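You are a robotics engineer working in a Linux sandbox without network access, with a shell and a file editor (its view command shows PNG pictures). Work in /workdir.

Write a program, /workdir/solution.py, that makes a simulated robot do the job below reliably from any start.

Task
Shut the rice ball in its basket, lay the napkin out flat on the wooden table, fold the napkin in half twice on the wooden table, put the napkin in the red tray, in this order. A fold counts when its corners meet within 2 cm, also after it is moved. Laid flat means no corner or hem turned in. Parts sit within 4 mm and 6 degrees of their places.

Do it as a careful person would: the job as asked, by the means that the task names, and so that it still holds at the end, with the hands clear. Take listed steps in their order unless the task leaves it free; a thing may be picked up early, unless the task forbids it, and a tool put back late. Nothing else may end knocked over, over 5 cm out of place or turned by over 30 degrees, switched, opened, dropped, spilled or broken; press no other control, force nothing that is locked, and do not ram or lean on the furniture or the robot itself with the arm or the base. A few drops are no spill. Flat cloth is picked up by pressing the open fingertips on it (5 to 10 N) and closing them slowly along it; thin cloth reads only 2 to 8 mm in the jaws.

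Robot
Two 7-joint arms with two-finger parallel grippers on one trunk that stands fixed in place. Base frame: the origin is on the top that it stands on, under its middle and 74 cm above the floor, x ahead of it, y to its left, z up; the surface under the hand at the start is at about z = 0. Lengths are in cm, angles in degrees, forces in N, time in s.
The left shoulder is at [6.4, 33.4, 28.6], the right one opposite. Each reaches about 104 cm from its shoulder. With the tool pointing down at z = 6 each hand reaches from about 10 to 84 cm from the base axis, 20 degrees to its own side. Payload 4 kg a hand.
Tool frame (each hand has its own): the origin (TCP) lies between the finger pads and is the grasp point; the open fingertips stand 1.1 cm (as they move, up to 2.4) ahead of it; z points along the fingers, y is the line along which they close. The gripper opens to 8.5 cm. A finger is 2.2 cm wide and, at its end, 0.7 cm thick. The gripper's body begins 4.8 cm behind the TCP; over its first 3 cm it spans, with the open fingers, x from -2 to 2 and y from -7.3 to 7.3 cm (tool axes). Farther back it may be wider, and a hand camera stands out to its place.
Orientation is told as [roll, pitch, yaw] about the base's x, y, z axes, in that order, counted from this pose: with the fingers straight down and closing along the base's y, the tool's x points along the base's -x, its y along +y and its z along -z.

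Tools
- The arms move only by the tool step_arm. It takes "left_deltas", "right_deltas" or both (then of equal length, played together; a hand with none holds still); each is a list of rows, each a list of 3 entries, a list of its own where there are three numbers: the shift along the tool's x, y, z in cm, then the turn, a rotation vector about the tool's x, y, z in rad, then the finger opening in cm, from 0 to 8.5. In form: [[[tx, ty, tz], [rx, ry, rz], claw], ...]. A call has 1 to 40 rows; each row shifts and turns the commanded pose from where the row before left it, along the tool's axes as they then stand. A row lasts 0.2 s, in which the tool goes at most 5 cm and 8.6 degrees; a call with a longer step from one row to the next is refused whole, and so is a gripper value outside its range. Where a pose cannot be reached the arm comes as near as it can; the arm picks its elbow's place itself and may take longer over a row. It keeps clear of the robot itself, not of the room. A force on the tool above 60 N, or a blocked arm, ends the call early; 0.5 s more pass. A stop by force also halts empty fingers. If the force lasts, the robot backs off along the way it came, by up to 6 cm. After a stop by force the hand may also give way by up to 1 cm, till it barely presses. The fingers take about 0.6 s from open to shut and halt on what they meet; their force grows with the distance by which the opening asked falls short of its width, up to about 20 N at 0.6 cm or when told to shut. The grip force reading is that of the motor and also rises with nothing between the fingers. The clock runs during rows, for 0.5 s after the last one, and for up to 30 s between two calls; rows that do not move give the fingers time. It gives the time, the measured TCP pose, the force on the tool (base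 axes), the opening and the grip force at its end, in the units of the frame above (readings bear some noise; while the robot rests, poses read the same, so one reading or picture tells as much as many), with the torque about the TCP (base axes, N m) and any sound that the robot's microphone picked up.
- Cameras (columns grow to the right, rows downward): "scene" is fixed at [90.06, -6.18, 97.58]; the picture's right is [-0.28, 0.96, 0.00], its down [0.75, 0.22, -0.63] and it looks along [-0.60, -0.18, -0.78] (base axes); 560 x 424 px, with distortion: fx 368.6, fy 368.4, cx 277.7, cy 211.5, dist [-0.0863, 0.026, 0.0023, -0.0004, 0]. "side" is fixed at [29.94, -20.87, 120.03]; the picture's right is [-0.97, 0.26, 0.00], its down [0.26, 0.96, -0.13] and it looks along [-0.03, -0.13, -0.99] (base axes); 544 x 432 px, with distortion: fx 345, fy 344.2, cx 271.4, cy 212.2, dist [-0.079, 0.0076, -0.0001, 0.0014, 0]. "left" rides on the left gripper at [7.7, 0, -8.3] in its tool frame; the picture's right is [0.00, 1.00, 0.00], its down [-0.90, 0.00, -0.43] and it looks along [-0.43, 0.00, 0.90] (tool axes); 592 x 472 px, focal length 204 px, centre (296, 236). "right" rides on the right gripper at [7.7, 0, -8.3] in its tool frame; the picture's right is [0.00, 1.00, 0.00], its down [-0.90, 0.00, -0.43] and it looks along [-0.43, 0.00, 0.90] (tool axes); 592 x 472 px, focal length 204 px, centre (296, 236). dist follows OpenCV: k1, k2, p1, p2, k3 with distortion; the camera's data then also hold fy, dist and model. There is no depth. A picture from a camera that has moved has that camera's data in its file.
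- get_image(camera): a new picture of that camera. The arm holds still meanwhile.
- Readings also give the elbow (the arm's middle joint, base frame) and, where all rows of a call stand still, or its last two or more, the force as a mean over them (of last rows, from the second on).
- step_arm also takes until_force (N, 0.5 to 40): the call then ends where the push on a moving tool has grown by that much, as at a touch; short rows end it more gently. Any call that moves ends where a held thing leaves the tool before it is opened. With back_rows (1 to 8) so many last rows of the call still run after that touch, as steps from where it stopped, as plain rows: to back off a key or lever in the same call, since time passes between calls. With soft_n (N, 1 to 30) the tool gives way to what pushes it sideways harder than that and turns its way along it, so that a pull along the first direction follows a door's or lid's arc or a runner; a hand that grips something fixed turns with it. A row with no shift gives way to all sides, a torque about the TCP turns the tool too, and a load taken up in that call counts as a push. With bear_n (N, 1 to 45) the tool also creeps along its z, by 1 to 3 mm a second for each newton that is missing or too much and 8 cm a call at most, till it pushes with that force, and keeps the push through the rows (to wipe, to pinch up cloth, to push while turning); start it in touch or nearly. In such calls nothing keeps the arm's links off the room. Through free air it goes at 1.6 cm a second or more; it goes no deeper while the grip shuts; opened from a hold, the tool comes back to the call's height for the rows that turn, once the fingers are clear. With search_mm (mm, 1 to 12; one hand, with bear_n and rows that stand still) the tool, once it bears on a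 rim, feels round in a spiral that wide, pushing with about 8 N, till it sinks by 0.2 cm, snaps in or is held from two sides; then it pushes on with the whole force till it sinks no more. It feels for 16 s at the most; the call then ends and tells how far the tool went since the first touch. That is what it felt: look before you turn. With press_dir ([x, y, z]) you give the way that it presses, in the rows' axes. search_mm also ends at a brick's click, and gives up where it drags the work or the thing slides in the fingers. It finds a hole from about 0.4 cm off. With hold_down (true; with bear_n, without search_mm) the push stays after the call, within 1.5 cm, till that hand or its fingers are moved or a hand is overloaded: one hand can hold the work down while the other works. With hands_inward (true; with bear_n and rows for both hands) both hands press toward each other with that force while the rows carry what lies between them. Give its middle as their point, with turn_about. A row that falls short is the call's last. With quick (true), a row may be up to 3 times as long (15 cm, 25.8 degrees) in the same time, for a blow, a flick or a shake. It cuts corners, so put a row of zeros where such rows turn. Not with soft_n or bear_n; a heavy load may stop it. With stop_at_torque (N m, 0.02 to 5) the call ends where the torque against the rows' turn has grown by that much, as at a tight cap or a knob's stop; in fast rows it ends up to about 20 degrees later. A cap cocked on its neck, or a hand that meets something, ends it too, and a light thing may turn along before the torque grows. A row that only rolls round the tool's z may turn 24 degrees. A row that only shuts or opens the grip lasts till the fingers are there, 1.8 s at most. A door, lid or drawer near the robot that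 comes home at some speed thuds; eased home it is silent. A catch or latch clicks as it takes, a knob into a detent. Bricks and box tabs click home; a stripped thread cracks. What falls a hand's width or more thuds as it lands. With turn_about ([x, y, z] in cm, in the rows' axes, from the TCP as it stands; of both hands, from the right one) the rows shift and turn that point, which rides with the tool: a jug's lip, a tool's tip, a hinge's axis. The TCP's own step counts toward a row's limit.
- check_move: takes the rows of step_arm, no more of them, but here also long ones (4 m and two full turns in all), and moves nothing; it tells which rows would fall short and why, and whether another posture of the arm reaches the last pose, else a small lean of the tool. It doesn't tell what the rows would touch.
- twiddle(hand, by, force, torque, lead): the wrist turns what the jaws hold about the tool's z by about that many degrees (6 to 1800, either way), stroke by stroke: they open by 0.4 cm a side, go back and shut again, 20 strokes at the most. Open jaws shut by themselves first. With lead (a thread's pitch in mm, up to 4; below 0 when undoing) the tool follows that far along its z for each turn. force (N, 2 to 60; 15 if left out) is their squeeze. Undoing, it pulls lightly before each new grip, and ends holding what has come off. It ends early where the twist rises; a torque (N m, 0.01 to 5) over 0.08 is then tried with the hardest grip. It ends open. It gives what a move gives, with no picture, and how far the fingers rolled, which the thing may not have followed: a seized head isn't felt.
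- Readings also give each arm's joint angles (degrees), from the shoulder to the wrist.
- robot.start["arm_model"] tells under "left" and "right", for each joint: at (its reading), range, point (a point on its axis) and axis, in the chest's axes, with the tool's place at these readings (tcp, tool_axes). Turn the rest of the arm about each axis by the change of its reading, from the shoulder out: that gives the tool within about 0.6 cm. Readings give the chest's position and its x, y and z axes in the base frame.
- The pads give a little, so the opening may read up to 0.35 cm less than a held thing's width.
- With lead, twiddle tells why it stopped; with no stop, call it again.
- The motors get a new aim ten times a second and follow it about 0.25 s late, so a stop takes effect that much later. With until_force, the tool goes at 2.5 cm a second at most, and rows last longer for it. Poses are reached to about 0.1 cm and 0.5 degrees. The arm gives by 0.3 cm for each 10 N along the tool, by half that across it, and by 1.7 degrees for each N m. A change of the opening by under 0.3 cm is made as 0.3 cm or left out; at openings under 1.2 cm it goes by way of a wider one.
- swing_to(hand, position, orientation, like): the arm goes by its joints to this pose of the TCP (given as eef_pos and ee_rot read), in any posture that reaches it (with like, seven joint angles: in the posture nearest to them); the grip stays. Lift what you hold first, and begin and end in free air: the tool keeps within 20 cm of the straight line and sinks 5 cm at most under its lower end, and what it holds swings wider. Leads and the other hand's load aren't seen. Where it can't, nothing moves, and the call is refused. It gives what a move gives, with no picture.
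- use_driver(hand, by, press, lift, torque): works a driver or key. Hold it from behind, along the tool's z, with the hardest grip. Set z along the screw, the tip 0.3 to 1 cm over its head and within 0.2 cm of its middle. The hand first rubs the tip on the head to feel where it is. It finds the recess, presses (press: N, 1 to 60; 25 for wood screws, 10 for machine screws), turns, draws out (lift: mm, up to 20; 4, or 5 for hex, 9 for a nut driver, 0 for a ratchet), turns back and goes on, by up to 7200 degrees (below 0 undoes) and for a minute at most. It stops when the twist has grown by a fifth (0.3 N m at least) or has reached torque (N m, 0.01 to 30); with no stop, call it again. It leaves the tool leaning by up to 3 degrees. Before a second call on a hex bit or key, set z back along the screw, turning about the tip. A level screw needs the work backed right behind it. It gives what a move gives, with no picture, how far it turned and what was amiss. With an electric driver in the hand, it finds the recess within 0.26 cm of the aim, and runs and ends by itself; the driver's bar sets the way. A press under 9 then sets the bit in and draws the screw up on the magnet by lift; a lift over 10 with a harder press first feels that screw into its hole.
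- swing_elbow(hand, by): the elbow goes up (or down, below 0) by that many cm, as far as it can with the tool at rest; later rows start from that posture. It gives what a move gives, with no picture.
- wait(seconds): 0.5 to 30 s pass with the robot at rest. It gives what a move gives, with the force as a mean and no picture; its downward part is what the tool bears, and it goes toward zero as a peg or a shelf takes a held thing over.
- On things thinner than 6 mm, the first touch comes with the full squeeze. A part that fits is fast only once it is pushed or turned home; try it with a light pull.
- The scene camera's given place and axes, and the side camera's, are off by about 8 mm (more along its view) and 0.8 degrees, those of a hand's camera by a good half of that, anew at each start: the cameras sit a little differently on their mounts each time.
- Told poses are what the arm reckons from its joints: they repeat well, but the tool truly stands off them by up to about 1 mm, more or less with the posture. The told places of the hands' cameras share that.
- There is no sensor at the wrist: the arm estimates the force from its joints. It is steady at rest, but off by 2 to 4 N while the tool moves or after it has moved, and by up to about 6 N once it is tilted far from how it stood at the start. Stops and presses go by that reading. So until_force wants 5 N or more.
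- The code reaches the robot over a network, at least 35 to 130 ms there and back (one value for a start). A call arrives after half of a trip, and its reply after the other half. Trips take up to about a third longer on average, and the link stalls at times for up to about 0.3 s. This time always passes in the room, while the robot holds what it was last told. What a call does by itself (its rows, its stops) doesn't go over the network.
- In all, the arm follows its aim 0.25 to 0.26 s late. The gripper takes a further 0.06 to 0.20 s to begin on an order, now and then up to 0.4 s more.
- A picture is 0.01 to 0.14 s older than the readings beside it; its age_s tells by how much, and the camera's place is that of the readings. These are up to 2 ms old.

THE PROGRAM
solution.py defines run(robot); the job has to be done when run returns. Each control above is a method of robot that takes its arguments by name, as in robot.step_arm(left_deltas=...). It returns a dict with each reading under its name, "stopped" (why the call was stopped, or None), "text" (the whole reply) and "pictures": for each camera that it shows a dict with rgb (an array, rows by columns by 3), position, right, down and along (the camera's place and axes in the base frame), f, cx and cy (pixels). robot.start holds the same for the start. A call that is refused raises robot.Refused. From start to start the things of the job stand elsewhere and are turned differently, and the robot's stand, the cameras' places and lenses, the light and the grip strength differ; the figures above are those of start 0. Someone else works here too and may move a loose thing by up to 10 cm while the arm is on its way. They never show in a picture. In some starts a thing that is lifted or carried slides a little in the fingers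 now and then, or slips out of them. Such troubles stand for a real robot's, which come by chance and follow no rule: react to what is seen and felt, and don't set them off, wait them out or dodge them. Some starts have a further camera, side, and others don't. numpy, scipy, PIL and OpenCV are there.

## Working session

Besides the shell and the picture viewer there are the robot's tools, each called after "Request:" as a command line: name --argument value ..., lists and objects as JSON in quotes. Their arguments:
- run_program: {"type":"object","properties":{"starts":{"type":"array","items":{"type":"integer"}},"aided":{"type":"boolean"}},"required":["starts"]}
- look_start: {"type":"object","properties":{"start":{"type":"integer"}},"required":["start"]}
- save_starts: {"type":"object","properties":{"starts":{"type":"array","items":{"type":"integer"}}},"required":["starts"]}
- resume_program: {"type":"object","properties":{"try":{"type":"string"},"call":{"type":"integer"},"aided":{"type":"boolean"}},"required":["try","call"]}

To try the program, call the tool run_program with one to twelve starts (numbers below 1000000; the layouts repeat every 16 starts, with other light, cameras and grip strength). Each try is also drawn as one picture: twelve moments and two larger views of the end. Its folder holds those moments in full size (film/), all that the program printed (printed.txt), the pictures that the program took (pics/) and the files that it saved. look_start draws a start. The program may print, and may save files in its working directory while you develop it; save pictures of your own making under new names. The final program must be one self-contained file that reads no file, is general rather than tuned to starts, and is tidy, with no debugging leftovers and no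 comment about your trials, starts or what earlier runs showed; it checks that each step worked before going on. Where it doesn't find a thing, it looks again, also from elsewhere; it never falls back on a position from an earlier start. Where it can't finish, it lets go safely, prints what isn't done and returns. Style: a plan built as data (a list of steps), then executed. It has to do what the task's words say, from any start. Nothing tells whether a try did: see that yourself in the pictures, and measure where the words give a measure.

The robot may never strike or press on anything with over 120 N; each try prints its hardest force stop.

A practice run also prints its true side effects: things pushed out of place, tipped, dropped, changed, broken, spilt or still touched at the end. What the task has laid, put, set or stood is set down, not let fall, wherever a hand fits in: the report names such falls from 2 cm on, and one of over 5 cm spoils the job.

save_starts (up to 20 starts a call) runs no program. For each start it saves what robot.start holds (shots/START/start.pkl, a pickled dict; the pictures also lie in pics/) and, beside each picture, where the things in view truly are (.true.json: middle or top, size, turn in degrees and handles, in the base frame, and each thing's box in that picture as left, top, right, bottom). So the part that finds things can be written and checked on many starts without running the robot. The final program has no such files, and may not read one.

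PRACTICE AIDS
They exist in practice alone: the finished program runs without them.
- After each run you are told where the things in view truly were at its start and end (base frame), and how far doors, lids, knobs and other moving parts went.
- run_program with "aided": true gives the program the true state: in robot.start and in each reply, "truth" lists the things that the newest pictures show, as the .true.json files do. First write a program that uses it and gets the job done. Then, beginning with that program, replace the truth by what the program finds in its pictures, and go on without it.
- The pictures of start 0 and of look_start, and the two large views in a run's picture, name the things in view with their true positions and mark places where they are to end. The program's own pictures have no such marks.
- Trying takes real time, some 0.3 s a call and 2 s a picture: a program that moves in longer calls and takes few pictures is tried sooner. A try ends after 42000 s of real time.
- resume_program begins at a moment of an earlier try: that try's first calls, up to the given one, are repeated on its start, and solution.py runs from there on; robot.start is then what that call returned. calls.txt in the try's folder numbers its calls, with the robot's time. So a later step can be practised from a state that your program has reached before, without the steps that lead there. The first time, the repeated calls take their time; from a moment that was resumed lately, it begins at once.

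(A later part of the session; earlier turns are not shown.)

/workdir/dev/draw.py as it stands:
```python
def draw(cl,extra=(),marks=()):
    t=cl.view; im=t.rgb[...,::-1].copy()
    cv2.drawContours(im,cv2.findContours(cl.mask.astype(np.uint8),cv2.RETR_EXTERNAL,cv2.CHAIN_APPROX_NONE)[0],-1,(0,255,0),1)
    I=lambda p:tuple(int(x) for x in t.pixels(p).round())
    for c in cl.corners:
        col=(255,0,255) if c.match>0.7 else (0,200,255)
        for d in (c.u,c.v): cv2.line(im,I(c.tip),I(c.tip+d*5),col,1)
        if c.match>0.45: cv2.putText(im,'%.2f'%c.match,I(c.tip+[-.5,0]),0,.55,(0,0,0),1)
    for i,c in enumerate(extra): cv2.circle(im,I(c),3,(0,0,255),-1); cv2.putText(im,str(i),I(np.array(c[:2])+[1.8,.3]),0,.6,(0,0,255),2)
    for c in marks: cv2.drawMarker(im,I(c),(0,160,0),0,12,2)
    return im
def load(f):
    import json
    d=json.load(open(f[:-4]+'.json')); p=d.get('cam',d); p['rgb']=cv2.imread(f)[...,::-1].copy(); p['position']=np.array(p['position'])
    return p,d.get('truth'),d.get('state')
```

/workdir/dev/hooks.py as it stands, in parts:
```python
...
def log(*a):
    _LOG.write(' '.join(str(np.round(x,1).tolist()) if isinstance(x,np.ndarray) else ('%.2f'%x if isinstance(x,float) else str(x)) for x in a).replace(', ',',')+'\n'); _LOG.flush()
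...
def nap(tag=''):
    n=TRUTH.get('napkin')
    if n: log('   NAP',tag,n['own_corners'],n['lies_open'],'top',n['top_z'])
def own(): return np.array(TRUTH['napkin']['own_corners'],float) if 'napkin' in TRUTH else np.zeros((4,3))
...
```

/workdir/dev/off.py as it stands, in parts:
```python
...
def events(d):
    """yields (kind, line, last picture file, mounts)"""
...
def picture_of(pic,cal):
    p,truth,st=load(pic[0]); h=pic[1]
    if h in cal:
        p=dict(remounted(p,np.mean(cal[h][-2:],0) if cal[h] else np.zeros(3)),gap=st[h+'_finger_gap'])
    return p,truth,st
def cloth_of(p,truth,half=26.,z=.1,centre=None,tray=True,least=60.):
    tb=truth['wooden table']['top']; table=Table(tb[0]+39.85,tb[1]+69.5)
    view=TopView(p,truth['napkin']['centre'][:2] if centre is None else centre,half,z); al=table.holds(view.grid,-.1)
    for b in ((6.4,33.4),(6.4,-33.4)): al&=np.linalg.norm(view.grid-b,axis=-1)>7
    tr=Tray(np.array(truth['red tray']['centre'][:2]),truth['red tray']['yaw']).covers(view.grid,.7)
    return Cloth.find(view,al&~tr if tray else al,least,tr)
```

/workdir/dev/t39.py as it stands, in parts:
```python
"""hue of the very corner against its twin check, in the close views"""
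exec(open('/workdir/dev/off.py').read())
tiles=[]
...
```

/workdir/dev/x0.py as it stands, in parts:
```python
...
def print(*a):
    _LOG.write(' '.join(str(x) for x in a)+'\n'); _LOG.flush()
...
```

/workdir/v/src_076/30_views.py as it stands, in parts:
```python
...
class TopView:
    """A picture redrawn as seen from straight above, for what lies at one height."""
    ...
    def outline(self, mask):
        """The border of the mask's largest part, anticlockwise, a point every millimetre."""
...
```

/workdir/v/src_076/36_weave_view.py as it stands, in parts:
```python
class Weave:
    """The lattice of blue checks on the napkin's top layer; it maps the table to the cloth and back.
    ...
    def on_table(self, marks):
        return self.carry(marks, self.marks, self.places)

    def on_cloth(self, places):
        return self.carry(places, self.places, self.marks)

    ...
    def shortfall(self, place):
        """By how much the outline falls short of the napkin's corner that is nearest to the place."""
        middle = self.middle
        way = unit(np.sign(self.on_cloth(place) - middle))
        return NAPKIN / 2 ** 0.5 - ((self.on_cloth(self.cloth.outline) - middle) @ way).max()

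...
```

```bash
cd /workdir; for s in 215 218 219 225; do echo "== $s"; grep -E "   ST |MARK size|MARK corner|MARK intray|MARK held|MARK rel held|GOAL|^STEP (check|turn|put_in|fold_ag)" runs/085_start$s/log.txt | tail -27 | cut -c4-170; done
```

```text
== 215
MARK corner (1,-1) hue -0.01 steep 0.01 [[-0.1,-0.3,0.1]]
ST strip 35.5/35.5 (-18.7 0.0|0.4) (16.8 0.1|1.0) (16.2 0.0|0.7) (-16.2 -2.8|0.1) o0.51 t1.1
MARK corner (1,1) hue -0.03 steep 0.02 [[0.0,0.1,1.0],[-0.5,0.0,0.7]]
ST slid 35.3/35.3 (-18.6 -0.4|0.4) (16.6 0.6|0.2) (16.1 0.4|0.1) (-16.1 -3.2|0.1) o0.50 t0.8
MARK rel held l c1 [-0.0,-0.0,-2.2] l c2 [0.4,0.0,-1.8]
GOAL [1.3,2.3] [0.7,1.6]
ST down 3.8/3.8 (-1.1 1.0|0.5) (0.1 0.1|2.7) (-0.1 -0.1|2.5) (1.4 -1.8|0.1) o0.24 t2.9
ST free 3.8/3.8 (0.0 0.2|0.1) (0.0 0.3|0.2) (-0.3 -0.2|0.1) (2.4 -2.7|0.1) o0.26 t1.8
P fold_again True t=365 call 195
MARK size (-1,1) [17.6,18.0] peek [0.1,-0.3]
MARK corner (-1,1) hue 0.03 steep 0.04 [[0.6,0.4,0.1],[0.6,0.5,0.2],[0.3,0.0,0.1],[3.0,-2.5,0.1]]
P check_folds True t=371 call 199
ST shoved 3.9/3.9 (-0.1 0.3|0.1) (0.0 0.4|0.2) (0.5 -0.3|0.1) (-2.7 -2.4|0.1) o0.26 t1.5
MARK size (1,1) [17.8,17.7] peek [-0.1,-0.5]
MARK corner (1,1) hue -0.01 steep 0.02 [[-0.7,0.5,0.1],[-0.6,0.6,0.2],[-0.1,-0.1,0.1],[-3.3,-2.2,0.1]]
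P turn_square True t=386 call 208
ST shoved 3.8/3.7 (0.0 0.3|-0.7) (0.0 0.5|-0.6) (0.4 -0.3|-0.9) (-2.6 -2.2|0.2) o0.26 t1.5
ST slid 3.8/3.7 (0.0 0.3|-0.7) (0.0 0.5|-0.6) (0.4 -0.3|-0.9) (-2.6 -2.2|0.2) o0.26 t1.5
MARK rel held l c0 [-0.2,0.2,-2.6] l c1 [-0.2,0.0,-2.9] l c2 [-1.0,0.0,-2.3] l c3 [2.2,0.1,0.1]
ST hung 4.0/3.1 (0.1 0.0|20.2) (0.2 0.5|20.0) (-0.1 -0.0|20.8) (-1.3 -2.2|17.7) o0.06 t21.2
MARK held [0.37,1.09]
ST down 4.0/3.1 (0.1 0.3|4.1) (-0.1 0.6|4.4) (0.8 -0.3|4.2) (-2.1 -1.3|1.6) o0.25 t4.5
ST tray 3.7/3.7 (0.1 0.4|0.6) (-0.0 0.8|0.6) (0.6 -0.3|0.5) (-2.4 -2.0|0.5) o0.26 t3.0
MARK size (1,1) [17.4,17.6] peek [0.1,-0.4]
MARK intray False
P put_in_tray True t=495 call 255
== 218
MARK corner (1,-1) hue -0.09 steep 0.01 [[0.1,-0.1,0.7]]
ST strip 35.5/35.5 (17.4 -0.0|0.1) (17.8 0.0|0.1) (-17.4 0.4|0.1) (-17.8 -0.1|0.1) o0.50 t1.5
MARK corner (1,1) hue 0.05 steep 0.10 [[-0.6,-0.4,0.1],[-0.2,-0.3,0.1]]
ST slid 35.0/35.0 (17.1 0.3|-0.7) (17.4 0.1|-0.8) (-17.2 -0.1|0.1) (-17.6 -0.5|0.1) o0.50 t1.5
MARK rel held l c0 [0.2,0.1,-2.0] l c1 [-0.1,0.0,-2.5]
GOAL [0.6,2.4] [1.1,3.0]
ST down 3.3/1.6 (0.5 -0.6|2.7) (0.8 -0.1|3.0) (-0.4 0.5|0.1) (-0.8 0.1|0.1) o0.25 t3.0
ST free 2.7/2.5 (-0.6 -1.0|1.0) (-0.6 -0.6|0.9) (0.9 1.0|0.1) (0.6 0.6|0.1) o0.26 t1.9
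P fold_again True t=374 call 187
MARK size (-1,1) [17.6,17.8] peek [0.1,-0.7]
MARK corner (-1,1) hue -0.00 steep 0.02 [[0.1,-0.2,1.0],[0.1,0.2,0.9],[1.6,1.8,0.1],[1.2,1.4,0.1]]
P check_folds True t=380 call 191
ST shoved 2.6/2.4 (-0.9 0.6|1.1) (-0.6 0.7|0.9) (1.0 -0.9|0.1) (0.6 -0.5|0.1) o0.26 t1.9
MARK size (1,1) [17.8,17.6] peek [-0.8,-0.1]
MARK corner (1,1) hue 0.03 steep 0.02 [[-0.0,0.0,1.1],[0.3,0.1,0.9],[1.9,-1.5,0.1],[1.5,-1.1,0.1]]
P turn_square True t=396 call 200
ST shoved 3.5/1.5 (-0.2 0.4|0.8) (0.1 0.6|0.4) (0.2 -0.9|-2.4) (-0.1 -0.5|-2.3) o0.25 t1.7
ST slid 3.5/1.5 (-0.2 0.4|0.8) (0.1 0.6|0.4) (0.2 -0.9|-2.4) (-0.1 -0.5|-2.3) o0.25 t1.7
MARK rel held l c0 [-0.3,-0.2,-2.6] l c1 [-0.3,-0.1,-3.1] l c2 [-1.9,0.2,-1.5] l c3 [-1.0,0.1,-1.7]
ST hung 2.3/1.7 (0.1 0.6|20.2) (0.4 1.0|20.4) (-0.1 -0.6|21.9) (-0.1 -0.5|21.0) o0.05 t21.9
MARK held [0.35,0.32]
ST down 2.3/2.1 (-0.4 0.3|4.3) (-0.4 0.9|4.7) (1.1 -0.6|3.8) (0.4 -0.3|3.7) o0.25 t4.7
ST tray 2.3/2.2 (-0.5 0.5|1.5) (-0.5 1.0|1.2) (1.0 -0.6|0.6) (0.5 -0.5|0.5) o0.27 t1.8
MARK size (1,1) [17.4,18.6] peek [-0.5,-0.0]
MARK intray False
P put_in_tray True t=512 call 247
== 219
P check_folds False t=456 call 232
MARK corner (1,-1) hue -0.00 steep 0.05 [[-0.3,0.2,0.1]]
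ST strip 35.8/35.8 (-18.1 -1.9|0.3) (17.4 0.2|0.7) (17.6 0.9|0.8) (-17.4 -0.2|1.2) o0.49 t2.5
MARK corner (1,1) hue -0.09 steep 0.09 [[0.0,-1.1,0.7],[0.3,-0.4,0.8]]
ST slid 35.9/35.9 (-18.1 -2.4|0.4) (17.1 0.5|-0.1) (17.6 1.3|0.0) (-17.1 -0.5|1.2) o0.49 t2.5
MARK rel held l c1 [-0.1,0.0,-1.8] l c2 [-0.6,-0.0,-2.7]
GOAL [1.1,2.7] [2.0,3.9]
ST down 4.1/2.9 (-1.4 -1.5|0.1) (0.6 -0.3|2.5) (0.8 0.3|3.0) (-0.6 0.3|1.1) o0.26 t3.0
ST free 3.1/3.0 (-0.8 -1.8|0.3) (1.1 0.4|1.1) (0.2 1.1|1.1) (-0.2 -0.3|0.7) o0.26 t2.2
P fold_again True t=1098 call 529
MARK size (-1,1) [17.8,18.8] peek [0.6,-0.7]
MARK corner (-1,1) hue -0.00 steep 0.03 [[-1.6,-1.9,0.3],[0.2,0.2,1.1],[-0.6,0.9,1.1],[-1.1,-0.5,0.7]]
P check_folds True t=1104 call 533
ST shoved 3.7/3.6 (-2.0 0.6|0.3) (0.8 -1.8|0.8) (0.8 -0.2|1.1) (-0.8 0.2|0.8) o0.26 t2.1
MARK size (1,1) [18.5,18.1] peek [-0.3,-1.2]
MARK corner (1,1) hue -0.00 steep 0.02 [[-2.7,2.0,0.3],[0.1,-0.3,0.8],[0.1,1.3,1.1],[-1.4,1.6,0.8]]
P turn_square True t=1120 call 542
ST shoved 3.7/3.7 (-2.0 0.9|0.1) (0.6 -1.8|0.1) (0.9 -0.2|0.2) (-0.6 0.2|0.2) o0.26 t2.1
ST slid 3.7/3.7 (-2.0 0.9|0.1) (0.6 -1.8|0.1) (0.9 -0.2|0.2) (-0.6 0.2|0.2) o0.26 t2.1
MARK rel held l c0 [2.3,1.6,-2.8] l c1 [-0.9,-0.1,-1.0] l c2 [-0.7,0.0,-2.2] l c3 [0.8,0.0,-2.4]
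ST hung 22.4/17.8 (2.1 -16.9|6.8) (-0.7 -0.4|20.9) (0.0 0.3|21.0) (0.0 0.8|19.4) o0.09 t21.1
MARK held [0.28,0.72]
ST down 16.7/16.4 (-7.1 -13.9|0.5) (0.9 -0.5|3.3) (0.8 0.5|4.0) (-0.8 1.0|3.9) o0.24 t4.7
ST tray 17.6/17.6 (-7.7 -14.7|0.5) (0.5 -0.7|1.0) (0.7 0.6|1.1) (-0.5 1.4|1.0) o0.25 t2.6
MARK size (1,1) [17.3,17.7] peek [-0.2,-0.5]
MARK intray False
P put_in_tray True t=1232 call 590
== 225
MARK corner (1,-1) hue 0.07 steep 0.14 [[-0.2,0.3,1.2]]
MARK corner (1,-1) hue 0.00 steep 0.02 [[-0.0,0.0,0.1]]
ST strip 35.1/35.1 (-18.1 -0.0|0.9) (17.0 0.1|0.4) (16.7 0.0|1.5) (-16.7 -0.2|0.2) o0.50 t1.7
MARK corner (1,1) hue -0.01 steep 0.05 [[-0.3,-0.2,0.4],[-0.6,-0.3,1.5]]
ST slid 35.3/35.3 (-18.0 -0.2|0.9) (16.5 0.2|-1.4) (17.3 0.2|-0.4) (-16.5 -0.5|0.2) o0.50 t1.7
MARK rel held l c1 [-0.4,-0.0,-1.6] l c2 [-0.7,-0.1,-1.9]
GOAL [1.5,2.8] [2.3,3.6]
ST down 2.8/2.5 (-0.8 0.1|0.3) (-0.1 -0.0|2.2) (0.1 0.2|2.4) (1.4 -1.0|0.2) o0.25 t2.8
ST free 2.6/2.6 (-0.2 -0.2|0.5) (0.1 0.2|1.2) (-0.1 0.2|0.6) (1.9 -1.3|0.2) o0.26 t2.8
P fold_again True t=1028 call 512
MARK size (-1,1) [17.6,18.1] peek [0.2,-0.3]
MARK corner (-1,1) hue -0.01 steep 0.03 [[-0.5,-0.1,0.5],[-0.1,0.3,1.2],[-0.4,0.3,0.6],[1.7,-1.2,0.2]]
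P check_folds True t=1034 call 516
ST shoved 2.6/2.6 (-0.2 0.4|0.5) (0.3 -0.2|1.0) (0.2 0.2|0.4) (-1.4 -1.9|0.2) o0.25 t2.7
MARK size (1,1) [18.0,17.8] peek [-0.2,-0.3]
MARK corner (1,1) hue -0.02 steep 0.03 [[-0.2,0.7,0.5],[0.3,0.1,1.0],[0.2,0.6,0.4],[-1.4,-1.5,0.2]]
P turn_square True t=1050 call 525
ST shoved 2.5/2.5 (-0.1 0.4|-0.1) (0.4 -0.2|0.5) (0.1 0.3|0.0) (-1.3 -1.8|0.1) o0.25 t2.7
ST slid 2.5/2.5 (-0.1 0.4|-0.1) (0.4 -0.2|0.5) (0.1 0.3|0.0) (-1.3 -1.8|0.1) o0.25 t2.7
MARK rel held l c0 [0.4,0.1,-2.8] l c1 [-0.4,-0.1,-2.6] l c2 [-0.2,-0.0,-2.9] l c3 [1.0,0.1,-0.4]
ST hung 2.7/2.2 (0.1 0.1|19.5) (-0.1 0.1|20.0) (0.1 -0.0|19.9) (-1.1 -1.8|18.5) o0.05 t20.8
MARK held [0.33,0.33]
ST down 2.6/1.8 (-0.2 0.2|4.1) (0.4 -0.0|4.2) (0.2 0.0|4.2) (-1.0 -1.2|2.3) o0.24 t4.2
ST tray 2.7/2.7 (-0.0 0.4|0.9) (0.3 -0.2|1.6) (0.1 0.2|0.8) (-1.5 -1.8|0.6) o0.25 t3.3
MARK size (1,1) [17.4,17.6] peek [-0.1,-0.2]
MARK intray False
P put_in_tray True t=1163 call 572
```

```bash
cd /workdir; for s in 214 216 219 220 223 225; do echo "== $s"; grep -E "   ST (strip|free)|MARK size \(-|MARK corner \(-|MARK brushed|SQUARE|^STEP (check|fold_once)" runs/085_start$s/log.txt | awk '{buf=buf "\n" $0} /^STEP fold_once False/ {print buf; buf=""} /^STEP check_folds False/ {print buf; buf=""} /^STEP check_folds True/ {if (buf ~ /ST free.*brushed/) print buf; buf=""}' | grep -vE "^$|STEP fold_once True" | awk '/ST strip/{p=1} p{print} /^STEP/{p=0}' | cut -c4-150; done
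```

```text
== 214
ST strip 35.3/35.2 (16.2 -0.3|2.6) (17.2 -1.0|1.5) (-18.0 0.5|0.2) (-16.2 0.3|0.3) o0.51 t2.6
P fold_once False t=540 call 286
== 216
ST strip 35.4/35.4 (-17.6 0.2|0.1) (-17.4 -0.2|1.2) (17.5 0.4|0.1) (17.8 -1.0|0.1) o0.50 t1.5
ST free 3.5/3.3 (0.0 0.0|0.1) (-0.1 -0.1|0.4) (-0.7 0.4|0.7) (0.8 -2.5|1.9) o0.25 t1.9
SQUARE 25
MARK size (-1,1) [17.6,17.8] peek [-0.0,-0.2]
MARK corner (-1,1) hue 0.11 steep 0.24 [[1.1,0.3,0.1],[1.0,0.2,0.4],[0.4,0.7,0.7],[1.9,-2.2,1.9]]
MARK brushed left [24.3,-3.2] 20 [[24.9,-2.7,0.0],[24.7,-2.9,0.1],[24.2,-2.3,0.1],[24.0,-3.2,0.5]] [1.5,0.3,5.9]
SQUARE 25
MARK size (-1,1) [17.7,17.8] peek [-0.0,-0.2]
MARK corner (-1,1) hue 0.15 steep 0.53 [[1.1,0.0,0.1],[0.9,-0.1,0.4],[0.4,0.4,0.6],[0.6,-1.0,1.8]]
P check_folds False t=491 call 258
ST strip 35.4/35.4 (18.1 0.6|1.5) (17.0 -0.8|0.1) (-17.1 0.2|0.2) (-17.2 -0.2|1.7) o0.50 t1.7
ST free 2.3/2.1 (0.1 0.1|0.8) (1.0 -1.4|1.5) (-0.1 -0.0|0.1) (-0.3 0.2|0.7) o0.25 t1.5
SQUARE 25
MARK size (-1,1) [17.6,18.1] peek [0.1,-0.4]
MARK corner (-1,1) hue -0.74 steep 0.42 [[0.5,0.1,0.8],[1.4,-1.4,1.5],[0.3,0.0,0.1],[0.1,0.2,0.7]]
MARK brushed left [22.7,-2.5] 20 [[22.7,-2.2,0.1],[22.5,-2.6,0.7],[22.6,-2.5,0.0],[22.3,-2.1,0.1]] [0.1,0.6,5.9]
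SQUARE 25
MARK size (-1,1) [17.6,18.0] peek [0.1,-0.3]
MARK corner (-1,1) hue -0.03 steep 0.68 [[0.3,0.1,0.5],[0.5,-0.7,1.5],[0.1,-0.1,0.1],[-0.1,0.2,0.4]]
P check_folds False t=880 call 440
ST strip 35.5/35.5 (-17.2 -0.2|0.1) (-16.9 0.1|0.9) (17.0 0.4|1.1) (18.3 -0.6|0.1) o0.49 t1.5
ST free 3.5/3.2 (-0.3 -0.2|0.1) (-0.1 0.1|0.6) (0.1 0.2|0.6) (1.3 -2.8|1.8) o0.26 t2.4
SQUARE 23
MARK size (-1,1) [17.6,17.8] peek [-0.0,-0.3]
MARK corner (-1,1) hue 0.11 steep 0.26 [[0.2,-0.1,0.1],[0.4,0.2,0.6],[0.6,0.3,0.6],[1.8,-2.7,1.8]]
MARK brushed left [24.1,-2.6] 20 [[24.2,-2.7,0.0],[24.2,-2.3,0.1],[24.6,-2.2,0.1],[24.1,-2.8,1.1]] [1.3,2.1,6.0]
SQUARE 24
MARK size (-1,1) [17.6,17.7] peek [0.0,-0.2]
MARK corner (-1,1) hue 0.08 steep 0.49 [[0.3,-0.4,0.1],[0.4,0.0,0.4],[0.7,0.1,0.4],[0.6,-1.4,2.0]]
P check_folds False t=1375 call 672
== 219
ST strip 35.8/35.8 (-17.5 -0.1|0.1) (-17.6 -0.4|0.1) (17.6 0.6|0.1) (18.2 0.0|0.1) o0.50 t1.4
ST free 2.2/1.8 (-0.5 -0.1|0.1) (-0.7 -0.1|0.2) (0.4 1.3|0.3) (0.8 0.0|1.8) o0.25 t1.9
SQUARE 25
MARK size (-1,1) [17.6,18.0] peek [-0.0,-0.2]
MARK corner (-1,1) hue 0.18 steep 0.26 [[0.4,-0.7,0.1],[0.2,-0.7,0.2],[1.3,0.7,0.3],[1.7,-0.6,1.8]]
MARK brushed left [18.5,-2.2] 20 [[18.8,-2.8,0.0],[18.6,-2.8,0.1],[18.9,-1.0,0.2],[18.4,-1.5,1.4]] [-0.6,-3.0,4.2]
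P check_folds False t=456 call 232
== 220
ST strip 35.5/35.5 (-17.6 0.3|1.5) (17.6 -0.1|0.2) (17.8 -0.4|0.1) (-17.7 0.1|0.6) o0.50 t1.5
ST free 2.2/1.7 (-0.3 0.3|0.6) (0.3 -0.1|1.2) (1.1 -0.7|1.7) (-0.4 0.0|0.3) o0.26 t1.7
SQUARE 21
MARK size (-1,1) [17.7,18.2] peek [0.6,-0.4]
MARK corner (-1,1) hue -0.15 steep 0.40 [[-0.7,0.1,0.6],[-0.1,-0.3,1.2],[0.7,-0.9,1.7],[-0.8,-0.2,0.3]]
MARK brushed left [23.4,-2.7] 20 [[21.2,-1.2,0.5],[21.8,-1.7,1.3],[22.6,-2.4,1.7],[21.1,-1.5,0.1]] [-1.6,-0.3,4.1]
SQUARE 21
MARK size (-1,1) [17.8,18.0] peek [0.6,-0.3]
MARK corner (-1,1) hue -0.05 steep 0.34 [[-0.6,-0.1,0.6],[-0.1,-0.4,1.0],[0.6,-0.8,1.5],[-0.7,-0.4,0.3]]
P check_folds False t=605 call 322
ST strip 35.4/35.4 (-17.6 0.6|0.3) (-17.4 0.1|0.1) (17.8 -0.4|0.6) (17.4 -0.1|1.7) o0.50 t1.7
ST free 1.0/0.9 (-0.6 0.1|0.1) (-0.2 -0.2|0.1) (0.3 -0.2|0.5) (0.2 0.1|0.3) o0.27 t1.3
SQUARE 25
MARK size (-1,1) [17.6,18.1] peek [0.1,-0.4]
MARK corner (-1,1) hue 0.02 steep 0.14 [[-0.4,0.3,0.1],[-0.1,-0.1,0.1],[0.5,0.0,0.5],[0.4,0.3,0.3]]
MARK brushed left [23.8,-2.3] 20 [[23.3,-1.8,0.1],[23.6,-2.2,0.0],[23.8,-2.0,0.2],[23.9,-1.8,0.1]] [-2.5,0.3,3.3]
SQUARE 25
MARK size (-1,1) [17.6,17.9] peek [0.1,-0.2]
MARK corner (-1,1) hue 0.02 steep 0.11 [[-0.3,-0.1,0.1],[-0.0,-0.4,0.1],[0.3,-0.3,0.3],[0.4,0.0,0.2]]
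P check_folds True t=863 call 445
== 223
ST strip 35.2/35.2 (-17.5 0.5|0.6) (-17.7 0.1|0.1) (17.4 -2.8|0.1) (17.5 -0.0|0.9) o0.50 t1.6
ST free 3.1/2.4 (0.2 0.8|0.3) (0.1 0.5|0.1) (-0.1 -1.6|2.2) (-0.4 -0.4|0.3) o0.26 t2.2
SQUARE 25
MARK size (-1,1) [17.7,18.4] peek [0.1,-0.8]
MARK corner (-1,1) hue -0.09 steep 0.27 [[0.2,1.3,0.3],[0.1,1.0,0.1],[-0.1,-1.1,2.2],[-0.4,0.1,0.3]]
MARK brushed left [23.3,-2.9] 20 [[22.4,-0.7,0.1],[22.3,-1.0,0.0],[21.7,-1.5,0.6],[21.7,-1.8,0.2]] [3.7,0.0,4.4]
SQUARE 25
MARK size (-1,1) [17.7,18.2] peek [0.1,-0.5]
MARK corner (-1,1) hue 0.02 steep 0.38 [[0.7,0.8,0.3],[0.5,0.5,0.1],[0.1,-0.6,1.8],[0.1,-0.3,0.2]]
P check_folds False t=378 call 197
== 225
ST strip 35.4/35.4 (18.1 0.0|0.1) (17.0 0.3|0.1) (-16.9 -0.1|1.4) (-17.2 -0.1|0.4) o0.51 t1.5
P fold_once False t=538 call 283
```

```bash
cd /workdir; cat dev/fl.sh | cut -c1-300; cat > dev/t45.py <<'E'
import sys,re,glob
for d in sys.argv[1:]:
  for f in sorted(glob.glob('runs/%s/log.txt'%d)):
    print('==',f[5:-8]); cur=[]
    for l in open(f):
        l=l.strip()
        if l.startswith('Q '): cur.append('Q')
        elif l.startswith('A '): cur.append('A'+l.split()[1])
        elif l.startswith('D '): cur.append('D'+(re.findall(r'\d\.\d+',l) or ['-'])[0])
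        elif l.startswith('HEMS'):
            m=re.search(r',(-?\d),(-?\d)\)$',l); cur.append('H'+re.sub(r'\.\d','',l.split()[1])+('' if not m else 'comb' if int(m[1])<int(m[2]) else 'fwd'))
        elif l.startswith('PINCH'): cur.append('P'+l.split()[1])
        elif l.startswith('TIGHT'): cur.append('T'+l.split()[2][:4])
        elif l.startswith('NAP laid'): cur.append('laid'+l.split()[3])
        elif l.startswith('SHORT'): sh=l[6:]
        elif l.startswith('FLAT?'):
            w=l.split(); cur.append('a%s/%s'%(w[2][:4],w[7])+(sh if 'sh' in dir() and sh else '')); sh=''
        elif l.startswith('MARK brushed'): cur.append('br')
        elif l.startswith('STEP'):
            w=l.split()
            if w[1] in('lay_out',) or (w[1]=='choose_top_corner' and len(cur)>1): print(w[-1],w[1][:3],w[2][0],' '.join(cur))
            cur=[]; sh=''
E
python3 dev/t45.py 085_start214 085_start216 085_start223 085_start225 | cut -c1-230
```

```text
#!/bin/bash
# fl.sh run starts... : condensed flatten log
cd /workdir; r=$1; shift
for s in "$@"; do echo "== $s"; awk '/STEP make_room/{f=1} f' runs/${r}_start$s/log.txt | grep -E "^   (Q|A|D|PINCH|CORNER|TIGHT|FLAT|NAP v|HEMS)|^STEP" | sed -E 's/^ +//; s/NAP (v[0-9]+) .*\]\] ([0-9.]+) top.*/\1:\2/; s/stopped in row.*\[/stop [/; s/ bias.*//; s/ off.*//; s/HEMS (\[[^]]*\]).*/HEMS 
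== 085_start214
122 lay F Q P[0.2] A0.50 P[0.2] T41.8 laid0.36 D0.85 P[0.2] T32.9 laid0.83 a0.89/0.85
150 lay F H[4,8,9,7]comb P[0.24,0.16] T31.6 laid0.84 a0.90/0.87 a0.93/0.90[0.4,0.1,3.9,0.1] 4.28
191 lay F H[8,9,-11,6]comb P[0.16,0.16] T33.1 laid0.94 a1.00/0.97[0.3,0.0,0.9,0.9] 0.75 a1.02/0.99[0.1,1.3,0.4,0.3] 0.82 a1.03/0.99[0.3,0.3,-0.0,0.9] 0.47 br a1.03/0.99[0.4,0.3,0.0,1.0] 0.16
231 lay F H[8,9,8,6]comb P[0.2,0.16] T33.0 laid0.92 a0.99/0.96[1.5,-0.0,0.2,1.2] 1.45 a1.02/0.99[1.8,0.1,0.3,0.6] 1.09 a1.02/0.99[1.0,0.0,0.4,0.6] 0.43 br a1.03/0.99[1.0,0.1,0.2,0.6] 0.25
262 lay T H[5,8,8,8]comb P[0.16,0.2] T33.1 laid0.95 a1.00/0.97[-0.0,0.9,0.9,0.1] 1.09 a1.02/0.99[0.2,0.0,1.3,0.4] 0.94 a1.03/0.99[0.9,0.4,0.2,-0.1] 0.32
316 lay F Q P[0.32] A0.30 P[0.36] T27.7 laid0.25 a0.27/0.26
354 lay F Q P[0.28] A0.58 P[0.2] T28.4 laid0.43 D0.84 P[0.2] T26.7 laid0.79 a0.86/0.83
378 lay F H[1,7,4,2]fwd P[0.2,0.16] T32.0 laid0.86 a0.90/0.87[3.9,0.2,1.1,4.7] 3.30 a0.95/0.93[0.9,1.5,4.3,0.0] 3.49
412 lay F H[6,3,-13,8]comb P[0.2,0.24] T31.4 laid0.88 a0.94/0.91[0.5,0.5,0.6,1.1] 1.67 a0.98/0.95[3.4,0.6,0.5,-0.1] 2.79 a1.01/0.98[0.6,0.5,0.0,1.8] 1.48 a1.01/0.98[1.8,0.6,0.5,-0.0] 1.52
455 lay F H[1,8,9,7]comb P[0.16,0.2] T32.3 laid0.92 a0.98/0.95[0.7,1.1,2.3,0.5] 1.39 a1.01/0.97[0.7,1.4,0.6,0.4] 0.99 a1.02/0.99[0.5,0.5,0.7,1.3] 0.47 br a1.02/0.99[0.5,0.5,0.7,1.2] 0.37
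493 lay F H[6,7,7,4]fwd P[0.2,0.2] T31.5 laid0.90 a0.96/0.93[1.0,1.2,0.3,1.1] 1.38 a1.01/0.98[-0.1,0.5,0.8,1.6] 0.85 a1.02/0.99[0.0,0.4,0.7,1.1] 0.55 br a1.02/0.99[0.4,0.7,1.1,-0.0] 0.55
535 lay F H[8,6,5,7]comb P[0.2,0.16] T32.7 laid0.94 a0.99/0.96[1.1,0.4,0.2,2.3] 1.29 a1.02/0.99[1.5,0.5,0.2,0.0] 0.83 a1.02/0.99[1.2,0.4,0.2,0.1] 1.01 br a1.02/0.99[0.1,1.4,0.4,0.2] 0.57
582 lay F H[7,3,8,8]fwd P[0.16,0.2] T32.9 laid0.92 a0.99/0.95[1.4,1.3,1.0,0.1] 1.27 a1.01/0.98[0.5,1.0,0.0,1.4] 0.76 a1.02/0.99[0.4,1.5,0.0,1.3] 0.80 br br a1.02/0.98[1.3,0.4,1.6,0.1] 0.59
619 lay F H[3,8,2,8]comb P[0.2,0.24] T30.0 laid0.88 a0.96/0.93[0.7,2.4,1.2,0.4] 1.29 a1.01/0.98[1.2,0.3,0.7,-0.0] 0.77 a1.02/0.98[1.2,0.4,0.7,0.0] 0.82 br a1.02/0.99[1.5,0.4,0.7,0.1] 0.66
668 lay F H[2,9,7,7]comb P[0.2,0.24] T32.8 laid0.91 a0.99/0.97[1.8,2.3,0.8,0.4] 1.40 a1.00/0.97[1.7,1.0,0.8,0.4] 1.13 a1.02/0.99[0.5,1.1,0.5,1.7] 0.80 br br a1.02/0.99[0.5,1.4,0.5,1.7] 0.65
707 lay F H[7,3,8,1]comb P[0.16,0.24] T30.6 laid0.90 a0.94/0.93[3.5,0.4,0.5,1.0] 3.55 a1.01/0.97[2.7,0.4,0.6,0.2] 2.45 a1.02/0.99[1.9,0.3,0.6,0.3] 1.48 br a1.02/0.99[1.5,0.4,0.5,0.2] 0.54
== 085_start216
151 lay T Q P[0.21] A0.44 P[0.23] T41.8 laid0.35 D0.83 P[0.16] T33.0 laid0.86 a0.93/0.90[0.0,1.3,0.1,3.1] 2.12 a0.99/0.96[0.1,1.3,0.0,1.2] 0.40 a1.00/0.97[0.0,1.2,0.1,1.1] 0.28 br br a1.00/0.97[0.0,0.5,0.1,0.5] 0.28
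195 cho T a1.00/0.97[0.5,0.1,0.5,0.0] 0.27 a1.00/0.97[0.5,0.1,0.6,0.0] 0.33 a1.00/0.97[0.1,0.6,0.0,0.5] 0.30 a1.00/0.97[0.0,0.5,0.1,0.6] 0.31 a1.00/0.97[0.1,0.5,0.1,0.5] 0.25 a1.00/0.98[0.0,0.4,0.1,0.6] 0.22 a1.00/0.98[-0.0,0.5,0.
314 lay F Q P[0.37] A0.85 P[0.21] T19.3 laid0.24 D0.21 P[0.48] T33.1 laid0.51 a0.58/0.56
378 lay T Q P[0.44] A0.77 P[0.16] T42.0 laid0.51 D0.92 P[0.21] T31.1 laid0.90 a0.95/0.92[-0.1,1.2,2.3,0.4] 1.36 a0.99/0.97[0.5,-0.1,1.2,0.2] 1.30 a1.00/0.97[-0.1,1.2,0.1,0.5] 1.29 br a1.00/0.97[0.1,0.5,-0.1,0.2] 0.21
488 lay F Q P[0.6] A0.53 P[0.16] T11.9 laid0.21 D- a0.22/0.22
523 lay F Q P[0.23] A0.50 P[0.23] T21.3 laid0.18 D- a0.19/0.20
609 lay T Q P[0.32] A0.33 P[0.21] T34.2 laid0.33 D0.47 P[0.0] P[0.16] T29.4 laid0.88 a0.96/0.92[1.8,1.0,-0.2,2.0] 1.80 a0.97/0.94[0.7,1.0,-0.1,1.3] 0.98 a0.98/0.95[1.0,-0.1,1.3,1.0] 0.98 br br br a0.99/0.96[0.7,-0.1,0.5,-0.1] 0.34
720 lay F Q P[0.71] A0.10 P[0.23] T16.8 laid0.18 D- a0.19/0.20
750 lay F Q P[0.23] A0.60 P[0.16] T32.7 laid0.29 D- a0.32/0.31
793 lay F Q P[0.28] A0.39 P[0.23] T23.7 laid0.32 D0.42 P[0.23] T26.8 laid0.65 a0.69/0.66
811 lay F H[7,1,1,2]comb P[0.21,0.23] T32.9 laid0.68 a0.76/0.72
826 lay F H[4,7,2,6]comb P[0.23,0.28] T32.8 laid0.65 a0.75/0.72
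854 lay F Q P[0.21] A0.70 P[0.28] T31.9 laid0.60 D- a0.65/0.63
859 lay F H[8,4,5,7]fwd a0.65/0.63
874 lay F H[8,4,4,8]fwd P[0.87,0.21] T33.0 laid0.60 a0.65/0.63
912 lay F Q P[0.21] A0.31 P[0.21] T41.4 laid0.44 D0.74 P[0.21] T29.5 laid0.77 a0.82/0.80
951 lay F H[0,8,6,2]fwd P[0.21,0.21] T30.2 laid0.85 a0.91/0.88[1.2,2.4,1.0,0.2] 1.31 a0.99/0.96[1.3,0.6,1.1,0.1] 1.35 a1.00/0.97[1.3,0.6,1.1,0.1] 1.33 br a1.00/0.97[1.1,0.5,1.2,0.1] 1.33
== 085_start223
110 lay F Q P[0.92] A0.44 P[0.2] T34.3 laid0.72 D- a0.76/0.76
132 lay T H[7,7,1,7]comb P[0.16,0.16] T31.5 laid0.89 a0.94/0.91[1.4,-0.1,0.2,0.7] 2.30 a0.99/0.95[0.2,-0.0,0.3,0.4] 0.41
230 lay F Q P[0.65] a0.15/0.15
268 lay F Q P[1.08] A0.43 P[0.2] T34.5 laid0.46 D0.37 P[0.16] T23.7 laid0.80 a0.85/0.83
309 lay F H[8,8,3,2]fwd P[0.16,0.16] T31.5 laid0.82 a0.90/0.87[4.1,0.0,0.7,1.1] 3.47 a0.98/0.95[4.3,0.1,0.6,1.2] 3.32 a0.98/0.96[4.1,0.1,0.6,1.3] 3.42 br a0.98/0.95[4.0,0.1,0.7,1.4] 3.40
349 lay F H[-12,8,7,3]fwd P[0.2,0.16] T32.6 laid0.90 a0.97/0.94[0.3,1.3,0.9,-0.1] 1.63 a1.00/0.98[0.9,1.4,-0.0,0.4] 1.28 a1.02/0.99[1.0,-0.0,0.4,0.7] 0.91 br a1.01/0.98[-0.0,0.4,0.8,1.4] 1.12
396 lay F H[7,8,6,3]comb P[0.16,0.2] T32.7 laid0.91 a0.99/0.96[1.3,0.5,1.0,-0.0] 1.49 a1.02/0.98[1.1,0.5,1.0,-0.0] 0.63 a1.02/0.99[1.1,0.5,1.4,-0.1] 0.86 br br a1.02/0.99[-0.0,0.2,0.6,1.8] 0.73
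435 lay F H[8,8,7,1]comb P[0.2,0.16] T32.6 laid0.94 a0.98/0.95[1.2,0.4,1.1,0.4] 0.70 a1.02/0.99[1.1,0.0,1.6,0.4] 0.68 a1.02/0.98[0.9,0.5,1.4,0.0] 0.75 br a1.02/0.99[0.3,0.5,1.4,0.0] 0.89
469 lay F H[8,8,3,8]comb P[0.2,0.16] T32.2 laid0.92 a0.98/0.95[1.0,0.5,1.1,0.4] 0.81 a1.02/0.99[0.5,1.2,0.3,1.4] 0.62 a1.02/0.98[0.6,0.5,1.5,0.1] 0.85 a1.02/0.98[1.4,0.2,0.6,0.4] 0.86
507 lay F H[3,7,6,8]comb P[0.2,0.16] T31.9 laid0.93 a0.98/0.95[1.1,0.5,1.1,0.5] 0.73 a1.01/0.98[1.2,0.5,1.2,0.2] 0.78 a1.02/0.98[0.8,0.5,1.4,-0.0] 0.80 br a1.02/1.00[1.7,0.0,0.7,0.5] 0.72
554 lay F H[2,7,6,7]comb P[0.2,0.2] T32.0 laid0.93 a0.98/0.95[1.1,0.4,1.1,0.3] 0.82 a1.02/0.99[0.4,1.1,0.2,1.4] 0.84 a1.01/0.98[0.8,0.5,1.4,0.0] 0.79 br br a1.02/0.99[0.4,0.6,1.6,0.1] 0.71
594 lay F H[8,7,2,7]comb P[0.2,0.16] T32.3 laid0.93 a0.98/0.95[0.4,1.0,0.4,1.0] 0.86 a1.02/0.99[0.7,0.4,1.1,-0.0] 0.34 a1.02/0.99[-0.0,0.6,0.4,1.4] 0.67 br a1.02/0.98[0.6,0.5,1.6,0.0] 0.74
635 lay F H[6,7,2,7]comb P[0.2,0.16] T31.9 laid0.93 a0.98/0.96[0.4,1.0,0.3,0.9] 0.65 a1.02/0.99[0.9,0.4,1.1,-0.0] 0.47 a1.02/0.98[0.7,0.4,1.5,-0.0] 0.97 br a1.02/1.00[0.6,0.5,1.6,-0.0] 0.66
673 lay F H[6,7,2,7]comb P[0.2,0.16] T31.7 laid0.92 a0.98/0.96[1.2,0.4,1.1,0.8] 1.38 a1.02/0.99[-0.0,0.9,0.4,1.1] 0.75 a1.02/0.99[0.5,1.4,0.0,0.6] 0.76 br a1.02/0.98[0.5,0.5,1.6,-0.0] 0.71
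711 lay F H[6,7,2,7]comb P[0.2,0.16] T31.7 laid0.92 a0.98/0.94[1.0,0.4,1.0,0.7] 1.14 a1.02/1.00[0.4,1.2,0.0,1.4] 1.01 a1.02/0.99[0.8,0.5,1.4,-0.1] 0.69 br a1.02/0.99[0.7,0.5,1.6,-0.0] 0.69
752 lay F H[6,7,2,7]comb P[0.2,0.16] T31.6 laid0.93 a0.99/0.95[1.0,0.4,1.1,0.7] 1.18 a1.02/0.98[0.9,0.4,1.2,-0.0] 0.86 a1.02/0.99[0.7,0.4,1.3,0.0] 0.63 br a1.02/0.98[0.0,0.6,0.5,1.7] 0.76
== 085_start225
103 lay F Q P[0.21] A0.93 P[0.21] T41.9 laid0.24 D- a0.26/0.26
139 lay F Q P[0.24] A0.37 P[0.81] T24.7 laid0.15 D- a0.16/0.16
177 lay F Q P[0.33] A0.32 P[0.21] T31.1 laid0.37 D0.94 P[0.21] T27.1 laid0.73 a0.76/0.75
194 lay F H[2,1,0,7]comb P[0.24,0.15] T31.2 laid0.71 a0.75/0.73
233 lay F H[3,2,8,2]fwd P[0.21,0.15] T31.4 laid0.90 a0.96/0.94[0.2,1.3,1.2,0.2] 1.67 a0.99/0.96[0.2,0.1,1.2,0.8] 1.02 a1.00/0.97[0.1,1.4,0.4,0.3] 0.84 br a1.00/0.97[0.1,1.5,0.4,0.2] 0.85
257 lay T H[7,2,8,8]comb P[0.21,0.12] T33.1 laid0.95 a0.98/0.96[0.2,0.1,0.3,2.6] 1.28 a1.01/0.98[0.2,0.2,0.3,0.4] 0.35
313 lay F Q P[0.24] A0.47 P[0.81] T24.1 laid0.31 D- a0.36/0.37
367 lay F Q P[0.39] A0.55 P[0.15] T41.1 laid0.49 D0.03 P[0.24] T33.1 laid0.88 a0.93/0.91[3.1,0.0,0.5,0.5] 2.76 a0.98/0.95[0.1,0.7,0.7,2.0] 0.63 a0.98/0.96[2.1,0.1,0.6,0.4] 1.33 a0.98/0.96[2.1,0.2,0.5,0.4] 1.24
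401 lay T H[-0,8,7,7]comb P[0.12,0.21] T32.8 laid0.92 a0.99/0.96[0.8,1.5,0.5,0.1] 1.39 a1.01/0.98[0.8,0.6,0.1,0.6] 0.91 a1.01/0.99[0.9,0.9,0.2,0.6] 0.78
468 cho T P[0.21,0.15] T32.7 laid0.90 a0.99/0.97[0.5,1.0,0.3,0.6] 1.27 a1.01/0.99[0.3,0.6,0.7,0.3] 0.26 P[0.12,0.21] T33.2 laid0.92 a0.97/0.94[0.8,0.2,0.4,0.7] 1.38 a1.02/0.99[0.2,0.5,1.3,0.5] 0.21 a1.02/0.99[0.6,0.4,0.3,0.4] 0.28
```

```bash
cd /workdir; cat dev/pm.py | head -12; cat dev/off.py | head -30 | cut -c1-200; for s in 214 223; do grep -E "NAP v|^STEP lay" runs/085_start$s/log.txt | grep -B1 "^STEP" | grep NAP | cut -c8-110; echo; done
```

```text
#!/usr/bin/env python3
"""pm.py out cols width files..."""
import sys,cv2,numpy as np,os
out,cols,w=sys.argv[1],int(sys.argv[2]),int(sys.argv[3])
ims=[]
h=None
for f in sys.argv[4:]:
    im=cv2.imread(f) if os.path.exists(f) else np.zeros((100,100,3),np.uint8)
    if h is None: h=int(im.shape[0]*w/im.shape[1])
    im=cv2.resize(im,(w,h),interpolation=cv2.INTER_AREA if im.shape[1]>w else cv2.INTER_CUBIC)
    p=f.split('/'); lab=(p[1].split('_start')[-1]+' ' if p[0]=='runs' else '')+os.path.basename(f)[:-4]
    cv2.putText(im,lab,(3,14),0,0.5,(0,0,0),3); cv2.putText(im,lab,(3,14),0,0.5,(0,255,0),1)
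"""offline helpers: exec the built solution; iterate logged views"""
import re,glob,json,os,sys
os.chdir('/workdir')
import subprocess
_src=''.join(open(f).read() for f in sorted(glob.glob('src/*.py')))
_src='\n'.join(l for l in _src.split('\n') if not l.rstrip().endswith('#DEV'))
exec(_src); exec(open('dev/draw.py').read())
def events(d):
    """yields (kind, line, last picture file, mounts)"""
    cal={'left':[],'right':[]}; pic=None
    for l in open(d+'/log.txt'):
        m=re.match(r'   CAL (\w+) (\[.*\])',l)
        if m: cal[m[1]].append(np.array(eval(m[2]))/10)
        m=re.match(r'#(\d+) pic (\w+)',l)
        if m: pic=(d+'/p%03d_%s.png'%(int(m[1]),m[2]),m[2])
        yield l,pic,cal
def picture_of(pic,cal):
    p,truth,st=load(pic[0]); h=pic[1]
    if h in cal:
        p=dict(remounted(p,np.mean(cal[h][-2:],0) if cal[h] else np.zeros(3)),gap=st[h+'_finger_gap'])
    return p,truth,st
def cloth_of(p,truth,half=26.,z=.1,centre=None,tray=True,least=60.):
    tb=truth['wooden table']['top']; table=Table(tb[0]+39.85,tb[1]+69.5)
    view=TopView(p,truth['napkin']['centre'][:2] if centre is None else centre,half,z); al=table.holds(view.grid,-.1)
    for b in ((6.4,33.4),(6.4,-33.4)): al&=np.linalg.norm(view.grid-b,axis=-1)>7
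    tr=Tray(np.array(truth['red tray']['centre'][:2]),truth['red tray']['yaw']).covers(view.grid,.7)
    return Cloth.find(view,al&~tr if tray else al,least,tr)
v10 [[19.2,-23.8,1.8],[23.2,8.7,0.1],[46.0,14.5,0.1],[52.8,-20.6,0.1]] 0.85 top 2.80
v14 [[15.7,10.6,1.4],[49.3,4.3,0.1],[52.2,-21.7,0.1],[16.6,-24.1,0.1]] 0.90 top 1.50
v20 [[52.8,11.5,1.4],[54.7,-23.6,0.1],[19.0,-24.9,0.1],[19.4,9.1,0.1]] 0.99 top 1.40
v26 [[54.0,-23.2,1.5],[20.2,-23.1,0.1],[18.0,10.8,0.1],[53.3,11.8,0.1]] 0.99 top 1.50
v31 [[53.0,11.6,1.2],[55.1,-23.7,0.1],[19.3,-25.1,0.1],[19.5,8.8,0.1]] 0.99 top 1.20
v39 [[45.3,-19.0,0.1],[42.1,-13.3,0.1],[36.1,-20.5,1.7],[33.3,-21.0,0.5]] 0.26 top 3.60
v44 [[19.7,-20.5,2.0],[20.7,3.6,1.2],[53.4,8.4,0.7],[52.5,-22.1,0.1]] 0.83 top 3.20
v48 [[16.6,-23.0,1.6],[20.0,7.5,0.8],[50.7,8.6,0.1],[49.4,-21.7,0.1]] 0.93 top 1.70
v54 [[17.9,7.6,1.4],[52.6,6.6,0.1],[51.0,-28.6,0.3],[16.8,-23.7,0.1]] 0.98 top 1.40
v60 [[18.9,-24.1,1.4],[19.2,9.1,0.1],[53.1,10.7,0.2],[53.4,-24.3,0.1]] 0.99 top 1.40
v66 [[19.6,-24.7,1.3],[19.8,9.0,0.1],[53.8,10.6,0.2],[54.4,-24.5,0.1]] 0.99 top 1.30
v72 [[18.0,9.8,1.3],[52.9,11.5,0.1],[54.0,-24.2,0.1],[20.0,-22.5,0.1]] 0.99 top 1.30
v78 [[19.6,11.9,1.2],[53.2,10.7,0.1],[55.5,-22.4,0.1],[21.6,-20.5,0.1]] 0.98 top 1.20
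v84 [[18.6,8.8,1.4],[53.1,6.7,0.1],[51.2,-28.2,0.1],[17.6,-23.7,0.1]] 0.99 top 1.40
v90 [[18.2,-23.4,1.6],[19.0,10.0,0.1],[51.9,12.3,0.1],[50.2,-21.5,0.1]] 0.99 top 1.60
v96 [[17.1,6.2,1.1],[52.0,5.7,0.1],[51.4,-29.5,0.1],[17.9,-26.3,0.1]] 0.99 top 1.10

v09 [[26.7,6.7,0.1],[29.9,-27.9,0.1],[60.2,-22.0,-2.8],[49.7,7.0,1.2]] 0.76 top 3.10
v13 [[16.7,10.3,0.8],[15.8,-24.4,0.8],[51.1,-24.9,0.3],[50.5,10.1,0.7]] 0.95 top 1.50
v28 [[42.5,-10.3,0.2],[41.3,-10.3,0.1],[41.6,-10.7,1.3],[41.7,-11.0,0.3]] 0.15 top 2.90
v33 [[21.0,-14.2,0.1],[19.4,4.1,0.6],[52.0,10.5,0.1],[52.4,-24.4,0.6]] 0.83 top 2.80
v39 [[20.5,-23.6,0.1],[14.5,8.8,0.5],[48.5,9.9,0.1],[49.4,-24.2,0.9]] 0.95 top 2.10
v45 [[17.1,-21.5,0.3],[18.0,12.8,0.5],[51.5,13.2,0.1],[52.4,-21.3,0.1]] 0.98 top 1.40
v51 [[20.6,11.9,0.4],[54.9,7.5,0.1],[52.5,-26.6,0.1],[17.4,-23.5,0.1]] 0.99 top 0.80
v57 [[18.9,11.2,0.2],[53.6,10.3,0.6],[54.9,-23.8,0.1],[19.4,-23.9,0.1]] 0.99 top 1.00
v63 [[18.5,10.6,0.2],[53.2,10.3,0.6],[55.0,-23.7,0.1],[19.4,-23.9,0.1]] 0.98 top 1.20
v69 [[19.7,11.6,0.4],[54.0,10.9,0.1],[55.4,-23.4,0.1],[19.9,-22.9,0.1]] 1.00 top 1.20
v75 [[19.7,12.3,0.3],[54.0,11.6,0.1],[55.6,-22.6,0.1],[20.2,-23.0,0.1]] 0.99 top 0.80
v81 [[19.6,11.9,0.5],[53.9,11.6,0.1],[55.7,-22.7,0.1],[20.2,-22.8,0.1]] 0.98 top 1.10
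v87 [[19.8,12.1,0.5],[54.0,11.1,0.1],[55.2,-23.2,0.1],[19.8,-22.5,0.1]] 1.00 top 1.20
v93 [[19.1,10.8,0.5],[53.3,10.3,0.1],[55.0,-24.0,0.1],[19.5,-24.0,0.1]] 0.98 top 1.10
v99 [[19.8,11.8,0.6],[54.1,10.6,0.1],[55.0,-23.8,0.1],[19.5,-22.8,0.1]] 0.99 top 1.20
v105 [[19.8,11.5,0.5],[54.0,11.0,0.1],[55.6,-23.3,0.1],[20.1,-23.0,0.1]] 0.98 top 1.10
```

```bash
cd /workdir; cat > dev/t46.py <<'E'
exec(open('/workdir/dev/off.py').read())
rows=[]
for arg in sys.argv[1:]:
    d,calls=arg.split(':'); calls=calls.split(',')
    for l,pic,cal in events('runs/'+d):
        if l.startswith('   FLAT?'): last=pic
        if l.startswith('STEP') and l.split()[-1] in calls and 'lay_out' in l:
            p,truth,st=picture_of(last,cal); c=cloth_of(p,truth); w=Weave(c); tiles=[]
            for i,k in enumerate(truth['napkin']['own_corners']):
                m=np.array(k[:2])+2*np.sign(c.middle-k[:2]); v=TopView(p,m,5.,0.1,step=0.04); im=np.clip(v.rgb,0,255).astype(np.uint8)[...,::-1].copy()
                g=v.grid.reshape(-1,2)
                def px(q): j=np.linalg.norm(g-q,axis=1).argmin(); return int(j%im.shape[1]),int(j//im.shape[1])
                for q in c.outline[::5]:
                    if abs(q-m).max()<4.9: cv2.circle(im,px(q),1,(0,255,0),-1)
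                cv2.circle(im,px(k[:2]),3,(0,0,255),-1)
                if w.whole:
                    cv2.circle(im,px(w.on_table(w.middle+np.sign(w.on_cloth(k[:2])-w.middle)*17.5)),3,(0,255,255),-1)
                cv2.putText(im,'%s:%s c%d z%.1f s%.1f'%(d[-3:],l.split()[-1],i,k[2],w.shortfall(np.array(k[:2]))),(3,14),0,.45,(0,0,0),2)
                tiles.append(im)
            rows.append(np.hstack(tiles))
cv2.imwrite('v/m.png',np.vstack(rows))
E
python3 dev/t46.py 085_start214:191,493 085_start223:396,594,752
```

```text
(no output)
```

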